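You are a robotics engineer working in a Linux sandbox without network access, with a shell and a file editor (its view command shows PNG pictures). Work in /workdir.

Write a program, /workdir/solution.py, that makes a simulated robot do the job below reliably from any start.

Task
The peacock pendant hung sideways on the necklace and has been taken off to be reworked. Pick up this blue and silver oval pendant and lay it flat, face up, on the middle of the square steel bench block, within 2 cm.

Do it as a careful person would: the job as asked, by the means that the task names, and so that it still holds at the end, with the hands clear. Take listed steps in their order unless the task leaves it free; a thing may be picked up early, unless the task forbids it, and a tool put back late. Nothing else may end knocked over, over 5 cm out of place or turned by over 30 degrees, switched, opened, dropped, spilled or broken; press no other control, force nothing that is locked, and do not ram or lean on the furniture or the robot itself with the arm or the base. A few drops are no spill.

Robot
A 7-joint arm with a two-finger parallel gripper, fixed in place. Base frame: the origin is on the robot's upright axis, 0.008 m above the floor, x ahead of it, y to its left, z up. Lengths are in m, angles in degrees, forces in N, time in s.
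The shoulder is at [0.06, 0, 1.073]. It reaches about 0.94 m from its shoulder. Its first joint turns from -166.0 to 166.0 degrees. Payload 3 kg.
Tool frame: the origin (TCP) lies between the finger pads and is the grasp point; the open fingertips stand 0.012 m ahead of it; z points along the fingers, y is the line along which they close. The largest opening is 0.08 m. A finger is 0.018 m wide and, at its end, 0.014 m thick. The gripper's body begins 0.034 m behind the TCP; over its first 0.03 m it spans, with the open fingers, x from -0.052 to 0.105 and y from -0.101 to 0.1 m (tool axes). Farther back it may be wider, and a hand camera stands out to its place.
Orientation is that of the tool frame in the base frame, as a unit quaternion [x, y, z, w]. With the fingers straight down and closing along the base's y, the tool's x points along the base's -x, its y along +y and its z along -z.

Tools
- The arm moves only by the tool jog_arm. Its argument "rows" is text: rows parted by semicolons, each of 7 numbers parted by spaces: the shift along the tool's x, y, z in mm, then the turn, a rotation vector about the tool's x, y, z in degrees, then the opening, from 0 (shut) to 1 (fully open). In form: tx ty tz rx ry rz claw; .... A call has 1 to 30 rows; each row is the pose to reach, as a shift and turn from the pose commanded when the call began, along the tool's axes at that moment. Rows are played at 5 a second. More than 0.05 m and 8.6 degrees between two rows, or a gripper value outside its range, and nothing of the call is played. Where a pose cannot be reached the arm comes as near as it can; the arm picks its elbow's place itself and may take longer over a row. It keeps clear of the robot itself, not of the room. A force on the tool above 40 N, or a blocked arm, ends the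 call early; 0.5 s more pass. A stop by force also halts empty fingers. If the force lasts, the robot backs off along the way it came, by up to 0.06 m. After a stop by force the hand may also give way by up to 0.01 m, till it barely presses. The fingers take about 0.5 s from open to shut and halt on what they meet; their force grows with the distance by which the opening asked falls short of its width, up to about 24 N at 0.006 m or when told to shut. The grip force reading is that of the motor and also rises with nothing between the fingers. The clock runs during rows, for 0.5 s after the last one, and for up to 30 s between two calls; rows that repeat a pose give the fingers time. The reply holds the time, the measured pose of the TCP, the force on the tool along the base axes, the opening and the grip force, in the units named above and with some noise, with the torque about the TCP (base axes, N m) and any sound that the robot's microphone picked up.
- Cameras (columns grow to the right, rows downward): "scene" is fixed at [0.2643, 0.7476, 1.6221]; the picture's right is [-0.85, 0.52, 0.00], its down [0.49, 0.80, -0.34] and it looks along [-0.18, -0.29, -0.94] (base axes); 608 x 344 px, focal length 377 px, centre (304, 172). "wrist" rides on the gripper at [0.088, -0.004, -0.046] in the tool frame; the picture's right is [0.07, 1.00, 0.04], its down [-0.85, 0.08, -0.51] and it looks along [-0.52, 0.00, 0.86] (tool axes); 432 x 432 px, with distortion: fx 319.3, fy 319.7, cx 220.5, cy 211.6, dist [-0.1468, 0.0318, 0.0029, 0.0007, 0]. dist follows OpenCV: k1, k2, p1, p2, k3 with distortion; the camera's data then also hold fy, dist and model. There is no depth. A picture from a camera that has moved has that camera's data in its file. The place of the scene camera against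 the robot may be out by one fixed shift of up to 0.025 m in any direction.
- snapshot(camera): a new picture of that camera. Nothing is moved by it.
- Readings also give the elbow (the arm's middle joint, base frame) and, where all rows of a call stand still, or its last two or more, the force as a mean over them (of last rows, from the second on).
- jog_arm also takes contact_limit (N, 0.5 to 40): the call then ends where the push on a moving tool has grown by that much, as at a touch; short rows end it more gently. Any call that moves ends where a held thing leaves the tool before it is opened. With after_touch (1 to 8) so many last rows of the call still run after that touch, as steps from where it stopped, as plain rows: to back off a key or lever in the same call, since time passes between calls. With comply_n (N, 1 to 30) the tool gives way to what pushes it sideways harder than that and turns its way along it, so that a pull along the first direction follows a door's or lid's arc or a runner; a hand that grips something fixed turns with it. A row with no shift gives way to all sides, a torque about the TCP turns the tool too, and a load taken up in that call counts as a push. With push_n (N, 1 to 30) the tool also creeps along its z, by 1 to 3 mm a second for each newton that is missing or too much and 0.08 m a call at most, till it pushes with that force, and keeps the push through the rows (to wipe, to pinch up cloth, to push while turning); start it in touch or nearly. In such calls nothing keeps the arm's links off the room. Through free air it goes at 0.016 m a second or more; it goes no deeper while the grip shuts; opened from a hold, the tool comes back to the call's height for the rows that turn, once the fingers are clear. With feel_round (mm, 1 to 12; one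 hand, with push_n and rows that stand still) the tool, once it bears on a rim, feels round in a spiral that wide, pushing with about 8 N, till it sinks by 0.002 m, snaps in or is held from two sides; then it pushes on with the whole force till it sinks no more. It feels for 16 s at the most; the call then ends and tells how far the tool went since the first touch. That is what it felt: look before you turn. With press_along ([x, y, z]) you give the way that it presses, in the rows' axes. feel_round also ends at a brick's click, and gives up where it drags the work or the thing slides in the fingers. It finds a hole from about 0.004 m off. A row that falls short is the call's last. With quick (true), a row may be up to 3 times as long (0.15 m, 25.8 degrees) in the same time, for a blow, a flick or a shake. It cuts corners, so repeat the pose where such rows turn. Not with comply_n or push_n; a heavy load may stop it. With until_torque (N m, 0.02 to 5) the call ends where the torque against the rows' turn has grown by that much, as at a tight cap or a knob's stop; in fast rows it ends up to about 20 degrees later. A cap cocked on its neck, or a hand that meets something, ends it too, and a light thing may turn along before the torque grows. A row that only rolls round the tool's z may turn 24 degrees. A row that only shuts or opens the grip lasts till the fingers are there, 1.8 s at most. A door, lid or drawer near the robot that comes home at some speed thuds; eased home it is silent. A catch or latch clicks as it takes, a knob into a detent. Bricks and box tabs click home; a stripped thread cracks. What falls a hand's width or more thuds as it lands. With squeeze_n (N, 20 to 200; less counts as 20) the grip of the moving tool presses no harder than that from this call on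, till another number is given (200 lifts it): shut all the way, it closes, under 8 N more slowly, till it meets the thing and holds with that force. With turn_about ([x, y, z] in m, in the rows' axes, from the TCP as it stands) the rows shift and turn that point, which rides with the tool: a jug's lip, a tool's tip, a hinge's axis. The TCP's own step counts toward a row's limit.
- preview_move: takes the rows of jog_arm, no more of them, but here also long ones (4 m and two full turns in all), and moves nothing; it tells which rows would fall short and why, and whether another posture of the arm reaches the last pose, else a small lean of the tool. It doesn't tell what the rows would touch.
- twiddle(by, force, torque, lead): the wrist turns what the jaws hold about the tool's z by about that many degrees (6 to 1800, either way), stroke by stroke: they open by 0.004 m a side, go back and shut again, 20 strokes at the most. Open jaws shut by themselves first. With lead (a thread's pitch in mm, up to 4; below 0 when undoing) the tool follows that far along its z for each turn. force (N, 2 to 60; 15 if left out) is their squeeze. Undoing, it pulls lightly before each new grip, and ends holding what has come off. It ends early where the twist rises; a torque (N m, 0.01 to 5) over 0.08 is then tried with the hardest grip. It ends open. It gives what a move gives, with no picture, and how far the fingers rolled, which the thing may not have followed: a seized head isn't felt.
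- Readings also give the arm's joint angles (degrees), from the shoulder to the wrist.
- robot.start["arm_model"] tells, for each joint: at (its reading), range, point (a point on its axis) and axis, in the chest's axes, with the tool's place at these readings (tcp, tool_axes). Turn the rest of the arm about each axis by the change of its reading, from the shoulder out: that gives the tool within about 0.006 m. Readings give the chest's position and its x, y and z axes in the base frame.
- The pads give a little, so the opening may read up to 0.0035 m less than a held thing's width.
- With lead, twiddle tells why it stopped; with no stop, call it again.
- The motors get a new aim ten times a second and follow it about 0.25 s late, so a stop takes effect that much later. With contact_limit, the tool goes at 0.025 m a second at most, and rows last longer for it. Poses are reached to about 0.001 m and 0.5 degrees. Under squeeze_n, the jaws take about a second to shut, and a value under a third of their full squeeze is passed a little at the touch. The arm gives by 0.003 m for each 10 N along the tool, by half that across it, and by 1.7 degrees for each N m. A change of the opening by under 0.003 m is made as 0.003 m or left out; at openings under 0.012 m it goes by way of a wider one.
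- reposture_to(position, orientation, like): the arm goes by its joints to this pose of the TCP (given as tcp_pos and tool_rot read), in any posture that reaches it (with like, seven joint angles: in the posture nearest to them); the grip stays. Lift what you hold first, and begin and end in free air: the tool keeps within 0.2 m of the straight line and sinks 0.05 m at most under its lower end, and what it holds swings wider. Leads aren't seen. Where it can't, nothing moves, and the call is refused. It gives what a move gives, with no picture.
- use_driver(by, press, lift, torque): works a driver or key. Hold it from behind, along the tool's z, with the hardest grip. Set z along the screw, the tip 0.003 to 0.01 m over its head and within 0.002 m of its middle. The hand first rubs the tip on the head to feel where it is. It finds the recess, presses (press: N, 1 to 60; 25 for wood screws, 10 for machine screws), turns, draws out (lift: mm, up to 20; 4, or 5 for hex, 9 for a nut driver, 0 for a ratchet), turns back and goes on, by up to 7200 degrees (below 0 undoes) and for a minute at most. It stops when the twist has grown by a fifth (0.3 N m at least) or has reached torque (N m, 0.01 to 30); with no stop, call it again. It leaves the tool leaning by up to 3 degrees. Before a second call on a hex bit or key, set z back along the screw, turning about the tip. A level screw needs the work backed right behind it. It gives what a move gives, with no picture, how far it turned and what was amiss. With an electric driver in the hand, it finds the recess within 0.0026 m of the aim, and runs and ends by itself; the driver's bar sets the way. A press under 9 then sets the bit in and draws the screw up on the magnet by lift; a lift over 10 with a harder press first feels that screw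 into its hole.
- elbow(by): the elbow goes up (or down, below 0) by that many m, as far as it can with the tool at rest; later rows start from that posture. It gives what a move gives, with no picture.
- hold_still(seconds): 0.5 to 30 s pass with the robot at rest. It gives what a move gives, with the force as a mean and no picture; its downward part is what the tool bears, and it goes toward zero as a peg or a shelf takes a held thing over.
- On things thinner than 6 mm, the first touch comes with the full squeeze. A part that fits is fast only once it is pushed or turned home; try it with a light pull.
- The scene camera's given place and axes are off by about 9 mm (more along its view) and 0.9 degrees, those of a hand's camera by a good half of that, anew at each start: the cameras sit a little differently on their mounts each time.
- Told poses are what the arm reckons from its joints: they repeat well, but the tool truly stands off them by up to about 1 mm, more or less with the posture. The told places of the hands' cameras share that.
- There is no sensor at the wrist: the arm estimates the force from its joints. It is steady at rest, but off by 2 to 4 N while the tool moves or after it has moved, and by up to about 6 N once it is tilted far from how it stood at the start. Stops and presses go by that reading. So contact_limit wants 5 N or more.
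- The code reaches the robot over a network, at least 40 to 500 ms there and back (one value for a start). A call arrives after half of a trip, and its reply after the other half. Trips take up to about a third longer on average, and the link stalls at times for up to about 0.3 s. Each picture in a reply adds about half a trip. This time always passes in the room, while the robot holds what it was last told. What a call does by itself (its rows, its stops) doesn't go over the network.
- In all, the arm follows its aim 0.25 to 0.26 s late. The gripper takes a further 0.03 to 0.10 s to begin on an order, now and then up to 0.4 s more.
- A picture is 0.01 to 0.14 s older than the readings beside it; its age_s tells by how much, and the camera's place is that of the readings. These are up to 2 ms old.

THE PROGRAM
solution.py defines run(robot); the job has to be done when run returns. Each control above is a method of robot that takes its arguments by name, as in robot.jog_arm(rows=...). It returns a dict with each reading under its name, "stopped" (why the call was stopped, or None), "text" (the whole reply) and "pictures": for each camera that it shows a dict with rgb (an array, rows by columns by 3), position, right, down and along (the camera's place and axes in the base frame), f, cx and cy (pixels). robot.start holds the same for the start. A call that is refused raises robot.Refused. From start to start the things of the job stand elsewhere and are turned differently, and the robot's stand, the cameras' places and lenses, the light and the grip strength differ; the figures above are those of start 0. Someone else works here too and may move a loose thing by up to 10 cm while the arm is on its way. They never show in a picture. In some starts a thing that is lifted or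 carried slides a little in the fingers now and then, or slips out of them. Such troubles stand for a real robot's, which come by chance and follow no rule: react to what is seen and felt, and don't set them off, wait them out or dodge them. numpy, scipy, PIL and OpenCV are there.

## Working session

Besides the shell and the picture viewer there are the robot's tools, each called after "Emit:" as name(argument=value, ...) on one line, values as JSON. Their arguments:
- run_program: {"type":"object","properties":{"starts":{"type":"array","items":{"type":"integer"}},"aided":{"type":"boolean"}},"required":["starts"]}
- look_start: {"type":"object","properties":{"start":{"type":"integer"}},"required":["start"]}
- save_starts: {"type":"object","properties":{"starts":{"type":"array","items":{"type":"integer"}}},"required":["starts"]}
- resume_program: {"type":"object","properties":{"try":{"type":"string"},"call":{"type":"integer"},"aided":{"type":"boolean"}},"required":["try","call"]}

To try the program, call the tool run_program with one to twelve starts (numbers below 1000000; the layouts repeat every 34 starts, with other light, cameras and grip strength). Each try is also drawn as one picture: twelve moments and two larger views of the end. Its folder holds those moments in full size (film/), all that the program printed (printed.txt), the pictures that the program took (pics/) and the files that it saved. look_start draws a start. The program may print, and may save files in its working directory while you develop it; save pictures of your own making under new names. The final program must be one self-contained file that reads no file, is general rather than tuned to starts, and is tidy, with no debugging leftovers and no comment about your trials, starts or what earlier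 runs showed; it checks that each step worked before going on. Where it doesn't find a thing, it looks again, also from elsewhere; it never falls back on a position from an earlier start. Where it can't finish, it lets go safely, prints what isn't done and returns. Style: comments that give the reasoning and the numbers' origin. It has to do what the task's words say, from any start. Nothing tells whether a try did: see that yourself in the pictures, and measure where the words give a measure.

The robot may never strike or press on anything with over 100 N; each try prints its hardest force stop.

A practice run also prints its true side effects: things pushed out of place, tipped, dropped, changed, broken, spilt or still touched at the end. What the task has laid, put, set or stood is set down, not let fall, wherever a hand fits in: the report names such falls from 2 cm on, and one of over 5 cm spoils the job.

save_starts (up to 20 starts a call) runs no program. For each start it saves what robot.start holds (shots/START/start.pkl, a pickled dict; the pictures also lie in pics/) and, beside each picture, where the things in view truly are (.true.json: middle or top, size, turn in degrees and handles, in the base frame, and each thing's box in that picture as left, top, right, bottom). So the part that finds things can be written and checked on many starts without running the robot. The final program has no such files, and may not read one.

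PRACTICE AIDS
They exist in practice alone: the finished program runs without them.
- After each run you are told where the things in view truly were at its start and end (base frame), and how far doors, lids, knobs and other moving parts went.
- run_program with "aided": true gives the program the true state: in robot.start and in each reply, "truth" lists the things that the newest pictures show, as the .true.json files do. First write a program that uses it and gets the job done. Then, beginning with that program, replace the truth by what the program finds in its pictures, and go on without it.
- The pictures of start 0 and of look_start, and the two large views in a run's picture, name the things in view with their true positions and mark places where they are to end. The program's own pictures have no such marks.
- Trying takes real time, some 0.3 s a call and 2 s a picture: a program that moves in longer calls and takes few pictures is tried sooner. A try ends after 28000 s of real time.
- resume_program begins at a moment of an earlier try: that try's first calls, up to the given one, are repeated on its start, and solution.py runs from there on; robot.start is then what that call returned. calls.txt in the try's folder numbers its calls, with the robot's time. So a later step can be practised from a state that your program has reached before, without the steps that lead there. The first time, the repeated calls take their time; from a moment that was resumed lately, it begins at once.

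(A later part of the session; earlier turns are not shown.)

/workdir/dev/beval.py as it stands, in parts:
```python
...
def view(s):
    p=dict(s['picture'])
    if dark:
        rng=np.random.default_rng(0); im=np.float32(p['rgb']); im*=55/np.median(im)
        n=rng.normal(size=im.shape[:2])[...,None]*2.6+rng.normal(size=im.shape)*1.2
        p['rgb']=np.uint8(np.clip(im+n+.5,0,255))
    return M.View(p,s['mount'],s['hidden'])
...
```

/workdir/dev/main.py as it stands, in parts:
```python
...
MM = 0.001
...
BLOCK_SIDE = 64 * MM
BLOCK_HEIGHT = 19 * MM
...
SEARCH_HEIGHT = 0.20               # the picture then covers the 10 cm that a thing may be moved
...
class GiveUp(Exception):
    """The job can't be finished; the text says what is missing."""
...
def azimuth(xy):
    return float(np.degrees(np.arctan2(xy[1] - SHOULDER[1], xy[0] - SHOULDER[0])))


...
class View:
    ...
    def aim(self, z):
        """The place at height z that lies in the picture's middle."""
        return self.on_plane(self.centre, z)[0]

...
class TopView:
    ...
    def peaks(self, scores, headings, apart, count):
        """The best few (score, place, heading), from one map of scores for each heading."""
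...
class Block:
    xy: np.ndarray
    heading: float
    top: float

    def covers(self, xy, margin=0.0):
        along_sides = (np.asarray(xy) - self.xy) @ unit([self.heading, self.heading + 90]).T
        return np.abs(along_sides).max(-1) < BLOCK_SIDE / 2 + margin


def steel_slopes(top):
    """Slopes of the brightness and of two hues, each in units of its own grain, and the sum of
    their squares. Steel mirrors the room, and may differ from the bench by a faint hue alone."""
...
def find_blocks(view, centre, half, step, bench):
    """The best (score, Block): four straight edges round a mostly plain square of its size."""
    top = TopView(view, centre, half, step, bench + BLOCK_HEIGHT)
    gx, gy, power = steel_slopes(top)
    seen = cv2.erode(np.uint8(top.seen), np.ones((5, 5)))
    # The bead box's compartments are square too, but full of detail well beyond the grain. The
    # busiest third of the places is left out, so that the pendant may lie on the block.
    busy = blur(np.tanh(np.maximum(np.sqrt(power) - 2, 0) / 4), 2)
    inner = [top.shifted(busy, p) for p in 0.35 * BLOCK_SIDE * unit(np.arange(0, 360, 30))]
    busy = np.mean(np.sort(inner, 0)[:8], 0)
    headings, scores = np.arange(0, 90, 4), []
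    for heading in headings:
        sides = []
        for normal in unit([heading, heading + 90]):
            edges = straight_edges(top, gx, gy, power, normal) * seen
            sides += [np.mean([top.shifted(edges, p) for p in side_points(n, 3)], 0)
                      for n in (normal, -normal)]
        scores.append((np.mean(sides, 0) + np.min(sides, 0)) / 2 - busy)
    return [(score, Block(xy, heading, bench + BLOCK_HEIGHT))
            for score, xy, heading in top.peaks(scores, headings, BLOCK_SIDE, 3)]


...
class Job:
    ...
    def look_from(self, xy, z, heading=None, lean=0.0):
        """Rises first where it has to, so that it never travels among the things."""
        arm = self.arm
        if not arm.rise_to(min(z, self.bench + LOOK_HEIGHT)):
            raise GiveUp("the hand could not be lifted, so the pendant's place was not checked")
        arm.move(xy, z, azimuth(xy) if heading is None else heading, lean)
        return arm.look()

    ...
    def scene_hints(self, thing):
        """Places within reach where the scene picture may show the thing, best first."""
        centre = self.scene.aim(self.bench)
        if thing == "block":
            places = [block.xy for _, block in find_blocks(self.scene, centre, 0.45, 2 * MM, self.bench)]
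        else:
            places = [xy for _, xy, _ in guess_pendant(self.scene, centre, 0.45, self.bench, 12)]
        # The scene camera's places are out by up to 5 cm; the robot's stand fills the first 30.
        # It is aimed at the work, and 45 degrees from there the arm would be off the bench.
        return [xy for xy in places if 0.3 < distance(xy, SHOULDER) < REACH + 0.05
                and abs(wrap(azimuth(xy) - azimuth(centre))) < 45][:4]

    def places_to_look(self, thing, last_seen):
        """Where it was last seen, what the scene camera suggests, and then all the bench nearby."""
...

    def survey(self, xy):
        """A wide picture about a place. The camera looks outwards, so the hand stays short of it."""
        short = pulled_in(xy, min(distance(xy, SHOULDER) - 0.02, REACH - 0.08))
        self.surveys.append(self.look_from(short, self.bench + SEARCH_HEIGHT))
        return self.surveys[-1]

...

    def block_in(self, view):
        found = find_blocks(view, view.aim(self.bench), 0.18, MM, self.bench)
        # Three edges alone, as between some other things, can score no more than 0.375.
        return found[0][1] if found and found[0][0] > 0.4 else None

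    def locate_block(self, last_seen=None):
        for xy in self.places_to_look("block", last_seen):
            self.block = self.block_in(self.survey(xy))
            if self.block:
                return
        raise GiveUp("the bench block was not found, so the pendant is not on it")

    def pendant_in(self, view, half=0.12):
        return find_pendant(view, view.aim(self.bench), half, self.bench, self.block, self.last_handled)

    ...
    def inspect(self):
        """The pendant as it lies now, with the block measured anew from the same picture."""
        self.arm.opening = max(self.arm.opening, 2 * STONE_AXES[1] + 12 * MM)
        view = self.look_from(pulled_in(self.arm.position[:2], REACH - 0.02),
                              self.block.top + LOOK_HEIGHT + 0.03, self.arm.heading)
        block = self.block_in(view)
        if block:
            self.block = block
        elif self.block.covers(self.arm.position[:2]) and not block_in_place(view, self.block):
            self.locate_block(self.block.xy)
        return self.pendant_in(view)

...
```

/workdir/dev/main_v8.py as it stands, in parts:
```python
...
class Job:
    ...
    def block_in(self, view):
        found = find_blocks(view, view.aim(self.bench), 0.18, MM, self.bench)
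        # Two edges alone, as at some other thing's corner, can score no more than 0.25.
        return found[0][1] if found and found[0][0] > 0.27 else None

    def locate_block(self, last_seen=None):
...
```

Emit:
run_program(starts=[454,451,456,213,4,203,413,112])

```text
start 454: the program ran to its end; ended at 92 s after 52 calls; force stops 0; side effects: none; picture: runs/061_start454/film.png
truly, at the start (base frame, m): peacock pendant middle [0.268, 0.39, 0.759], turned -30.0 degrees; bench block face top [0.301, 0.674, 0.772], turned -60.0 degrees
truly, at the end (base frame, m): peacock pendant middle [0.302, 0.674, 0.778], turned -23.0 degrees; bench block face top [0.301, 0.674, 0.772], turned -60.0 degrees; turquoise bead middle [0.355, 0.605, 0.757], turned -40.0 degrees; steel bench block middle [0.301, 0.674, 0.762], turned -54.0 degrees; carnelian bead middle [0.434, 0.617, 0.757], turned -15.0 degrees; flat-nose pliers handle middle [0.447, 0.595, 0.757], turned to -0.0 degrees (shut 17.0, open 0.0); copper disc middle [0.27, 0.748, 0.754], turned -100.0 degrees; copper disc middle [0.273, 0.775, 0.754], turned -60.0 degrees; flat-nose pliers middle [0.482, 0.588, 0.757], turned 66.0 degrees; copper disc middle [0.304, 0.786, 0.754], turned -60.0 degrees; digital caliper middle [0.361, 0.78, 0.757], turned -82.0 degrees; caliper slide middle [0.37, 0.81, 0.759], slid to 0.022 (shut 0.0, open 0.1); chasing hammer middle [0.228, 0.803, 0.765], turned 78.0 degrees; stone bead link middle [0.525, 0.764, 0.761], turned -92.0 degrees; stone bead link middle [0.54, 0.76, 0.761], turned -117.0 degrees; turquoise bead middle [0.56, 0.74, 0.762], turned 86.0 degrees
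truly, parts that move: flat-nose pliers handle turns from 17 (shut) to 0 (open) degrees: -0 at the start, -0 to -0 on the way, -0 at the end; caliper slide slides from 0 (shut) to 100 (open) mm: 22 at the start, 22 to 22 on the way, 22 at the end; chain-nose pliers handle turns from 17 (shut) to 0 (open) degrees: -0 at the start, -0 to -0 on the way, -0 at the end; bead box catch turns from 0 (shut) to 30 (open) degrees: -0 at the start, -0 to -0 on the way, -0 at the end; bead box lid turns from 0 (shut) to 105 (open) degrees: 105 at the start, 105 to 105 on the way, 105 at the end
Done: the pendant lies face up on the middle of the bench block.

start 451: the program ran to its end; ended at 127 s after 81 calls; force stops 0; side effects: none; picture: runs/061_start451/film.png
truly, at the start (base frame, m): peacock pendant middle [0.115, 0.653, 0.771], turned -123.0 degrees; bench block face top [0.419, 0.686, 0.784], turned -49.0 degrees
truly, at the end (base frame, m): peacock pendant middle [0.416, 0.681, 0.79], turned 69.0 degrees; bench block face top [0.417, 0.685, 0.784], turned -49.0 degrees; steel bench block middle [0.417, 0.685, 0.774], turned -43.0 degrees; turquoise bead middle [0.478, 0.642, 0.769], turned 40.0 degrees; flat-nose pliers middle [0.592, 0.551, 0.769], turned -29.0 degrees; copper disc middle [0.342, 0.774, 0.766], turned -28.0 degrees; copper disc middle [0.43, 0.773, 0.766], turned -80.0 degrees; flat-nose pliers handle middle [0.601, 0.584, 0.769], turned to -0.0 degrees (shut 17.0, open 0.0); howlite bead middle [0.611, 0.681, 0.773], turned 60.0 degrees; tiger eye bead middle [0.627, 0.671, 0.775], turned 13.0 degrees; chasing hammer middle [0.278, 0.796, 0.777], turned 52.0 degrees; stone bead link middle [0.658, 0.6, 0.773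], turned -24.0 degrees; tiger eye bead middle [0.652, 0.652, 0.775], turned 107.0 degrees; jasper bead middle [0.619, 0.721, 0.774], turned 154.0 degrees; chain-nose pliers middle [0.663, 0.385, 0.77], turned -33.0 degrees; stone bead link middle [0.667, 0.614, 0.773], turned -49.0 degrees
truly, parts that move: flat-nose pliers handle turns from 17 (shut) to 0 (open) degrees: -0 at the start, -0 to -0 on the way, -0 at the end; chain-nose pliers handle turns from 17 (shut) to 0 (open) degrees: -0 at the start, -0 to -0 on the way, -0 at the end; large jump ring end turns from 0 (shut) to 35 (open) degrees: 0 at the start, 0 to 0 on the way, 0 at the end
Done: the pendant lies face up on the middle of the bench block.

start 456: the program ran to its end; ended at 76 s after 52 calls; force stops 0; side effects: none; picture: runs/061_start456/film.png
truly, at the start (base frame, m): peacock pendant middle [0.467, 0.279, 0.764], turned 169.0 degrees; bench block face top [0.432, 0.612, 0.777], turned -56.0 degrees; flat-nose pliers middle [0.599, 0.444, 0.763], turned -26.0 degrees; chain-nose pliers middle [0.654, 0.293, 0.762], turned -107.0 degrees; flat-nose pliers handle middle [0.608, 0.482, 0.763], turned to -0.0 degrees (shut 17.0, open 0.0); turquoise bead middle [0.531, 0.559, 0.762], turned 38.0 degrees; chain-nose pliers handle middle [0.689, 0.29, 0.763], turned to -0.0 degrees (shut 17.0, open 0.0); steel bench block middle [0.432, 0.612, 0.768], turned -50.0 degrees
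truly, at the end (base frame, m): peacock pendant middle [0.431, 0.611, 0.783], turned 148.0 degrees; bench block face top [0.432, 0.612, 0.777], turned -56.0 degrees; steel bench block middle [0.432, 0.612, 0.768], turned -50.0 degrees; turquoise bead middle [0.531, 0.559, 0.762], turned 38.0 degrees; copper disc middle [0.409, 0.67, 0.759], turned -7.0 degrees; copper disc middle [0.373, 0.689, 0.759], turned -80.0 degrees; carnelian bead middle [0.537, 0.602, 0.762], turned -32.0 degrees; copper disc middle [0.47, 0.673, 0.759], turned -104.0 degrees; flat-nose pliers middle [0.599, 0.444, 0.763], turned -26.0 degrees; flat-nose pliers handle middle [0.608, 0.482, 0.763], turned to -0.0 degrees (shut 17.0, open 0.0); digital caliper middle [0.5, 0.761, 0.763], turned -96.0 degrees; stone bead link middle [0.641, 0.642, 0.766], turned -79.0 degrees; caliper slide middle [0.515, 0.787, 0.765], slid to 0.022 (shut 0.0, open 0.1); stone bead link middle [0.657, 0.643, 0.766], turned -104.0 degrees; chasing hammer middle [0.336, 0.789, 0.771], turned 35.0 degrees; turquoise bead middle [0.681, 0.627, 0.767], turned 99.0 degrees
truly, parts that move: flat-nose pliers handle turns from 17 (shut) to 0 (open) degrees: -0 at the start, -0 to -0 on the way, -0 at the end; chain-nose pliers handle turns from 17 (shut) to 0 (open) degrees: -0 at the start, -0 to -0 on the way, -0 at the end; caliper slide slides from 0 (shut) to 100 (open) mm: 22 at the start, 22 to 22 on the way, 22 at the end; bead box lid turns from 0 (shut) to 105 (open) degrees: 92.5 at the start, 92.5 to 92.5 on the way, 92.5 at the end; white task lamp switch turns from 0 (shut) to 60 (open) degrees: 60 at the start, 60 to 60 on the way, 60 at the end
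Done: the pendant lies face up on the middle of the bench block.

start 213: the program ran to its end; ended at 75 s after 46 calls; force stops 0; side effects: none; picture: runs/061_start213/film.png
truly, at the start (base frame, m): peacock pendant middle [0.115, 0.652, 0.771], turned -123.0 degrees; bench block face top [0.419, 0.686, 0.784], turned -49.0 degrees
truly, at the end (base frame, m): peacock pendant middle [0.419, 0.685, 0.79], turned 152.0 degrees; bench block face top [0.419, 0.686, 0.784], turned -49.0 degrees; steel bench block middle [0.419, 0.686, 0.774], turned -43.0 degrees; turquoise bead middle [0.478, 0.642, 0.769], turned 39.0 degrees; carnelian bead middle [0.487, 0.707, 0.769], turned -40.0 degrees; flat-nose pliers middle [0.592, 0.55, 0.769], turned -29.0 degrees; copper disc middle [0.342, 0.774, 0.766], turned -28.0 degrees; copper disc middle [0.43, 0.773, 0.766], turned -80.0 degrees; copper disc middle [0.372, 0.79, 0.766], turned 5.0 degrees; flat-nose pliers handle middle [0.602, 0.584, 0.769], turned to -0.0 degrees (shut 17.0, open 0.0); howlite bead middle [0.611, 0.681, 0.773], turned 60.0 degrees; tiger eye bead middle [0.627, 0.67, 0.775], turned 13.0 degrees; chasing hammer middle [0.278, 0.796, 0.777], turned 52.0 degrees; stone bead link middle [0.658, 0.6, 0.773], turned -24.0 degrees; tiger eye bead middle [0.652, 0.652, 0.775], turned 107.0 degrees; jasper bead middle [0.619, 0.72, 0.774], turned 154.0 degrees
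truly, parts that move: flat-nose pliers handle turns from 17 (shut) to 0 (open) degrees: -0 at the start, -0 to -0 on the way, -0 at the end; chain-nose pliers handle turns from 17 (shut) to 0 (open) degrees: -0 at the start, -0 to -0 on the way, -0 at the end; caliper slide slides from 0 (shut) to 100 (open) mm: 22 at the start, 22 to 22 on the way, 22 at the end; large jump ring end turns from 0 (shut) to 35 (open) degrees: 0 at the start, 0 to 0 on the way, 0 at the end; large jump ring end turns from 0 (shut) to 35 (open) degrees: 0 at the start, 0 to 0 on the way, 0 at the end
Done: the pendant lies face up on the middle of the bench block.

start 4: the program ran to its end; ended at 53 s after 34 calls; force stops 0; side effects: none; picture: runs/061_start4/film.png
truly, at the start (base frame, m): peacock pendant middle [0.204, 0.528, 0.769], turned 176.0 degrees; bench block face top [0.391, 0.723, 0.782], turned -37.0 degrees
truly, at the end (base frame, m): peacock pendant middle [0.392, 0.723, 0.788], turned 155.0 degrees; bench block face top [0.391, 0.723, 0.782], turned -37.0 degrees; turquoise bead middle [0.405, 0.611, 0.767], turned 3.0 degrees; copper disc middle [0.317, 0.725, 0.764], turned -67.0 degrees; steel bench block middle [0.391, 0.723, 0.772], turned -31.0 degrees; carnelian bead middle [0.474, 0.667, 0.767], turned -9.0 degrees; copper disc middle [0.296, 0.764, 0.764], turned -12.0 degrees; flat-nose pliers handle middle [0.558, 0.594, 0.767], turned to -0.0 degrees (shut 17.0, open 0.0); flat-nose pliers middle [0.591, 0.584, 0.767], turned 59.0 degrees; copper disc middle [0.402, 0.837, 0.764], turned -76.0 degrees; howlite bead middle [0.584, 0.75, 0.771], turned -14.0 degrees; howlite bead middle [0.59, 0.767, 0.771], turned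 127.0 degrees; ear wire middle [0.628, 0.705, 0.767], turned -6.0 degrees; howlite bead middle [0.615, 0.742, 0.771], turned 80.0 degrees; howlite bead middle [0.604, 0.761, 0.771], turned 33.0 degrees; jasper bead middle [0.593, 0.788, 0.772], turned -14.0 degrees
truly, parts that move: flat-nose pliers handle turns from 17 (shut) to 0 (open) degrees: -0 at the start, -0 to -0 on the way, -0 at the end; chain-nose pliers handle turns from 17 (shut) to 0 (open) degrees: -0 at the start, -0 to -0 on the way, -0 at the end; large jump ring end turns from 0 (shut) to 35 (open) degrees: 0 at the start, 0 to 0 on the way, 0 at the end; large jump ring end turns from 0 (shut) to 35 (open) degrees: -0 at the start, -0 to -0 on the way, -0 at the end
Done: the pendant lies face up on the middle of the bench block.

start 203: the program ran to its end; ended at 110 s after 66 calls; force stops 0; side effects: none; picture: runs/061_start203/film.png
truly, at the start (base frame, m): peacock pendant middle [0.261, 0.579, 0.757], turned -112.0 degrees; bench block face top [0.351, 0.683, 0.77], turned -23.0 degrees; chain-nose pliers middle [0.626, 0.369, 0.756], turned -77.0 degrees; flat-nose pliers middle [0.55, 0.542, 0.756], turned 45.0 degrees; chain-nose pliers handle middle [0.658, 0.384, 0.756], turned to -0.0 degrees (shut 17.0, open 0.0); flat-nose pliers handle middle [0.521, 0.559, 0.756], turned to -0.0 degrees (shut 17.0, open 0.0); turquoise bead middle [0.382, 0.592, 0.755], turned -16.0 degrees; stone bead link middle [0.739, 0.349, 0.756], turned 138.0 degrees; wire-wrapped silk bead middle [0.74, 0.381, 0.757], turned -80.0 degrees; stone bead link middle [0.745, 0.435, 0.756], turned 87.0 degrees; stone bead link middle [0.762, 0.329, 0.756], turned -42.0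 degrees
truly, at the end (base frame, m): peacock pendant middle [0.351, 0.684, 0.776], turned -22.0 degrees; bench block face top [0.351, 0.683, 0.77], turned -23.0 degrees; turquoise bead middle [0.382, 0.592, 0.755], turned -16.0 degrees; steel bench block middle [0.351, 0.683, 0.761], turned -17.0 degrees; copper disc middle [0.225, 0.666, 0.752], turned -58.0 degrees; carnelian bead middle [0.424, 0.669, 0.755], turned -92.0 degrees; copper disc middle [0.267, 0.742, 0.752], turned -92.0 degrees; flat-nose pliers handle middle [0.521, 0.559, 0.756], turned to -0.0 degrees (shut 17.0, open 0.0); copper disc middle [0.358, 0.787, 0.752], turned 8.0 degrees; flat-nose pliers middle [0.55, 0.542, 0.756], turned 45.0 degrees; digital caliper middle [0.414, 0.802, 0.756], turned -54.0 degrees; caliper slide middle [0.407, 0.832, 0.758], slid to 0.022 (shut 0.0, open 0.1); stone bead link middle [0.579, 0.697, 0.76], turned -63.0 degrees; stone bead link middle [0.594, 0.702, 0.76], turned -88.0 degrees; turquoise bead middle [0.621, 0.694, 0.76], turned 115.0 degrees; turquoise bead middle [0.611, 0.723, 0.76], turned 21.0 degrees
truly, parts that move: chain-nose pliers handle turns from 17 (shut) to 0 (open) degrees: -0 at the start, -0 to -0 on the way, -0 at the end; flat-nose pliers handle turns from 17 (shut) to 0 (open) degrees: -0 at the start, -0 to -0 on the way, -0 at the end; caliper slide slides from 0 (shut) to 100 (open) mm: 22 at the start, 22 to 22 on the way, 22 at the end; bead box lid turns from 0 (shut) to 105 (open) degrees: 105 at the start, 105 to 105 on the way, 105 at the end; white task lamp switch turns from 0 (shut) to 60 (open) degrees: 60 at the start, 60 to 60 on the way, 60 at the end
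Done: the pendant lies face up on the middle of the bench block.

start 413: the program ran to its end; ended at 70 s after 43 calls; force stops 0; side effects: none; picture: runs/061_start413/film.png
truly, at the start (base frame, m): peacock pendant middle [0.06, 0.604, 0.762], turned -99.0 degrees; bench block face top [0.259, 0.69, 0.775], turned -45.0 degrees
truly, at the end (base frame, m): peacock pendant middle [0.258, 0.69, 0.781], turned -14.0 degrees; bench block face top [0.259, 0.69, 0.775], turned -45.0 degrees; steel bench block middle [0.259, 0.69, 0.766], turned -39.0 degrees; turquoise bead middle [0.369, 0.645, 0.76], turned 32.0 degrees; copper disc middle [0.22, 0.751, 0.757], turned -60.0 degrees; copper disc middle [0.192, 0.755, 0.757], turned -48.0 degrees; flat-nose pliers handle middle [0.434, 0.596, 0.761], turned to -0.0 degrees (shut 17.0, open 0.0); flat-nose pliers middle [0.452, 0.565, 0.76], turned 17.0 degrees; copper disc middle [0.217, 0.788, 0.757], turned -12.0 degrees; digital caliper middle [0.263, 0.808, 0.761], turned -30.0 degrees; caliper slide middle [0.245, 0.833, 0.762], slid to 0.022 (shut 0.0, open 0.1); chain-nose pliers middle [0.512, 0.4, 0.76], turned -47.0 degrees; bead organiser box middle [0.517, 0.723, 0.77], turned -49.0 degrees; chain-nose pliers handle middle [0.533, 0.43, 0.761], turned to -0.0 degrees (shut 17.0, open 0.0); chasing hammer middle [0.159, 0.909, 0.769], turned 24.0 degrees
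truly, parts that move: caliper slide slides from 0 (shut) to 100 (open) mm: 22 at the start, 22 to 22 on the way, 22 at the end; flat-nose pliers handle turns from 17 (shut) to 0 (open) degrees: -0 at the start, -0 to -0 on the way, -0 at the end; chain-nose pliers handle turns from 17 (shut) to 0 (open) degrees: -0 at the start, -0 to -0 on the way, -0 at the end
Done: the pendant lies face up on the middle of the bench block.

start 112: the program ran to its end; ended at 71 s after 43 calls; force stops 0; side effects: none; picture: runs/061_start112/film.png
truly, at the start (base frame, m): peacock pendant middle [0.068, 0.484, 0.769], turned 158.0 degrees; bench block face top [0.252, 0.695, 0.782], turned -58.0 degrees
truly, at the end (base frame, m): peacock pendant middle [0.252, 0.695, 0.788], turned 161.0 degrees; bench block face top [0.252, 0.695, 0.782], turned -58.0 degrees; turquoise bead middle [0.27, 0.591, 0.767], turned -6.0 degrees; steel bench block middle [0.252, 0.695, 0.772], turned -52.0 degrees; copper disc middle [0.132, 0.723, 0.764], turned -41.0 degrees; flat-nose pliers handle middle [0.402, 0.593, 0.768], turned to -0.0 degrees (shut 17.0, open 0.0); carnelian bead middle [0.391, 0.672, 0.767], turned -7.0 degrees; copper disc middle [0.182, 0.774, 0.764], turned 19.0 degrees; flat-nose pliers middle [0.44, 0.589, 0.767], turned 72.0 degrees; copper disc middle [0.23, 0.793, 0.764], turned 10.0 degrees; howlite bead middle [0.451, 0.757, 0.771], turned 70.0 degrees; tiger eye bead middle [0.468, 0.75, 0.773], turned 23.0 degrees; caliper slide middle [0.291, 0.872, 0.769], slid to 0.022 (shut 0.0, open 0.1); digital caliper middle [0.317, 0.855, 0.767], turned -9.0 degrees; stone bead link middle [0.509, 0.688, 0.771], turned -14.0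 degrees; tiger eye bead middle [0.495, 0.737, 0.773], turned 117.0 degrees
truly, parts that move: flat-nose pliers handle turns from 17 (shut) to 0 (open) degrees: -0 at the start, -0 to -0 on the way, -0 at the end; caliper slide slides from 0 (shut) to 100 (open) mm: 22 at the start, 22 to 22 on the way, 22 at the end; chain-nose pliers handle turns from 17 (shut) to 0 (open) degrees: -0 at the start, -0 to -0 on the way, -0 at the end; large jump ring end turns from 0 (shut) to 35 (open) degrees: 0 at the start, 0 to 0 on the way, 0 at the end; large jump ring end turns from 0 (shut) to 35 (open) degrees: -0 at the start, -0 to -0 on the way, -0 at the end
Done: the pendant lies face up on the middle of the bench block.
```

```bash
cd /workdir && cp dev/main.py solution.py && cp dev/main.py dev/main_v9.py; python dev/summ.py 061 | cut -c1-1100
```

```text
4 V6:0.204,0.528,h86,o0.67,b0.30 V7:0.204,0.528,h86,o0.63,b0.26 G(0,0,0.007) pick:True w0.0206 carry:T w0.0206 set V10:0.392,0.723,h66,o0.65,b0.28
112 V6:0.068,0.483,h71,o0.54,b0.25 V7:0.068,0.483,h72,o0.59,b0.26 G(0,0,0.007) pick:True w0.0202 carry:T w0.0202 set V10:0.252,0.695,h73,o0.65,b0.24
203 V6:0.259,0.579,h158,o0.64,b0.45 V7:0.260,0.579,h161,o0.73,b0.31 G(0,0,0.007) V8:0.207,0.592,h-19,o0.47,b0.14 V9:0.208,0.592,h163,o0.69,b0.29 G(0,0,0.007) pick:True w0.0207 SLIP carry:F w0.0000 noblock V11:0.231,0.613,h35,o0.62,b0.27 V12:0.231,0.612,h34,o0.67,b0.28 G(0,0,0.007) pick:True w0.0207 SLIP carry:F w0.0000 V15:0.279,0.647,h48,o0.61,b0.26 V16:0.278,0.646,h47,o0.77,b0.54 G(0,0,0.007) pick:True w0.0210 carry:T w0.0210 set V19:0.350,0.684,h68,o0.61,b0.50
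213 V6:0.116,0.652,h146,o0.44,b0.31 V7:0.116,0.652,h147,o0.63,b0.20 G(0,0,0.007) pick:True w0.0208 SLIP carry:F w0.0000 noblock V9:0.175,0.642,h125,o0.56,b0.20 V10:0.175,0.641,h125,o0.58,b0.18 G(0,0,0.007) pick:True w0.0209 carry:T w0.0209 set V13:0.419,0.685,h64,o0.71,b0.29
413 V6:0.060,0.605,h-7,o0.50,b0.34 V7:0.061,0.605,h170,o0.59,b0.21 G(0,0,0.007) pick:True w0.0205 carry:T w0.0205 set V10:0.258,0.690,h76,o0.64,b0.16
451 noblock noblock noblock V10:0.115,0.652,h146,o0.44,b0.37 V11:0.115,0.653,h150,o0.69,b0.28 G(0,0,0.007) pick:True w0.0205 SLIP carry:F w0.0000 noblock V13:0.114,0.672,h-2,o0.55,b0.32 V14:0.115,0.673,h179,o0.54,b0.20 G(0,0,0.007) pick:True w0.0205 SLIP carry:F w0.0000 V16:0.423,0.680,h58,o0.64,b0.79 V17:0.424,0.680,h53,o0.70,b0.94 G(0,0,0.007) EDGE:-1 carry:T w0.0101 LAY set V20:0.416,0.681,h-21,o0.60,b0.27
454 V6:0.267,0.389,h62,o0.58,b0.46 V7:0.267,0.389,h63,o0.64,b0.50 G(0,0,0.007) V8:0.295,0.343,h61,o0.74,b0.46 V9:0.295,0.342,h61,o0.63,b0.51 G(0,0,0.007) pick:True w0.0205 SLIP carry:F w0.0000 V11:0.319,0.571,h80,o0.70,b0.47 V12:0.319,0.571,h81,o0.63,b0.47 G(0,0,0.007) pick:True w0.0203 carry:T w0.0203 set V15:0.302,0.672,h67,o0.62,b0.45
456 V6:0.467,0.279,h78,o0.67,b0.45 V7:0.468,0.279,h80,o0.76,b0.38 G(0,0,0.007) V8:NONE V9:0.514,0.300,h76,o0.66,b0.32 V10:0.514,0.301,h78,o0.75,b0.38 G(0,0,0.007) pick:True w0.0203 SLIP carry:F w0.0000 noblock V12:0.495,0.375,h74,o0.77,b0.45 V13:0.495,0.375,h74,o0.76,b0.36 G(0,0,0.007) pick:True w0.0200 carry:T w0.0200 set V16:0.432,0.611,h58,o0.70,b0.33
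```

```bash
cd /workdir && python - <<'E'
s=open('dev/main.py').read()
def rep(a,b):
    global s
    assert s.count(a)==1,a
    s=s.replace(a,b)
rep('''    heading: float
    top: float

    def covers''','''    heading: float
    top: float
    score: float  # how clearly its four edges show, 0 to 1

    @property
    def sure(self):
        # Three edges alone, as between some other things, can score no more than 0.375.
        return self.score > 0.4

    def covers''')
rep('''    """The best (score, Block): four straight edges round a mostly plain square of its size."""''','''    """The likeliest blocks, best first: four straight edges round a mostly plain square of its size."""''')
rep('''    return [(score, Block(xy, heading, bench + BLOCK_HEIGHT))
            for score, xy, heading in top.peaks(scores, headings, BLOCK_SIDE, 3)]''','''    # Two edges alone, as at some other thing's corner, can score no more than 0.25.
    return [Block(xy, heading, bench + BLOCK_HEIGHT, score)
            for score, xy, heading in top.peaks(scores, headings, BLOCK_SIDE, 3) if score > 0.25]''')
rep("[block.xy for _, block in find_blocks(","[block.xy for block in find_blocks(")
rep('''    def survey(self, xy):''','''    def survey(self, xy, turn=0):''')
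rep('''self.look_from(short, self.bench + SEARCH_HEIGHT))''','''self.look_from(short, self.bench + SEARCH_HEIGHT, azimuth(xy) + turn))''')
a=s.index('    def block_in(self, view):'); b=s.index('        raise GiveUp("the bench block was not found')
s=s[:a]+'''    def block_in(self, view):
        return next(iter(find_blocks(view, view.aim(self.bench), 0.18, MM, self.bench)), None)

    def locate_block(self, last_seen=None):
        for xy in self.places_to_look("block", last_seen):
            # Steel that shows only faintly mirrors another part of the room from another side.
            for turn in (0, 60, 120):
                block = self.block_in(self.survey(xy, turn))
                if block is None:
                    break
                if block.sure:
                    self.block = block
                    return
'''+s[b:]
rep('''        if block:
            self.block = block
        elif''','''        if block and block.sure:
            self.block = block
        elif''')
open('dev/main.py','w').write(s)
E
python -m pyflakes dev/main.py 2>/dev/null; python -c "import ast;ast.parse(open('/workdir/dev/main.py').read())"; awk 'length>118' dev/main.py; cat dev/main.py dev/trace.py > solution.py
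```

```text
(no output)
```

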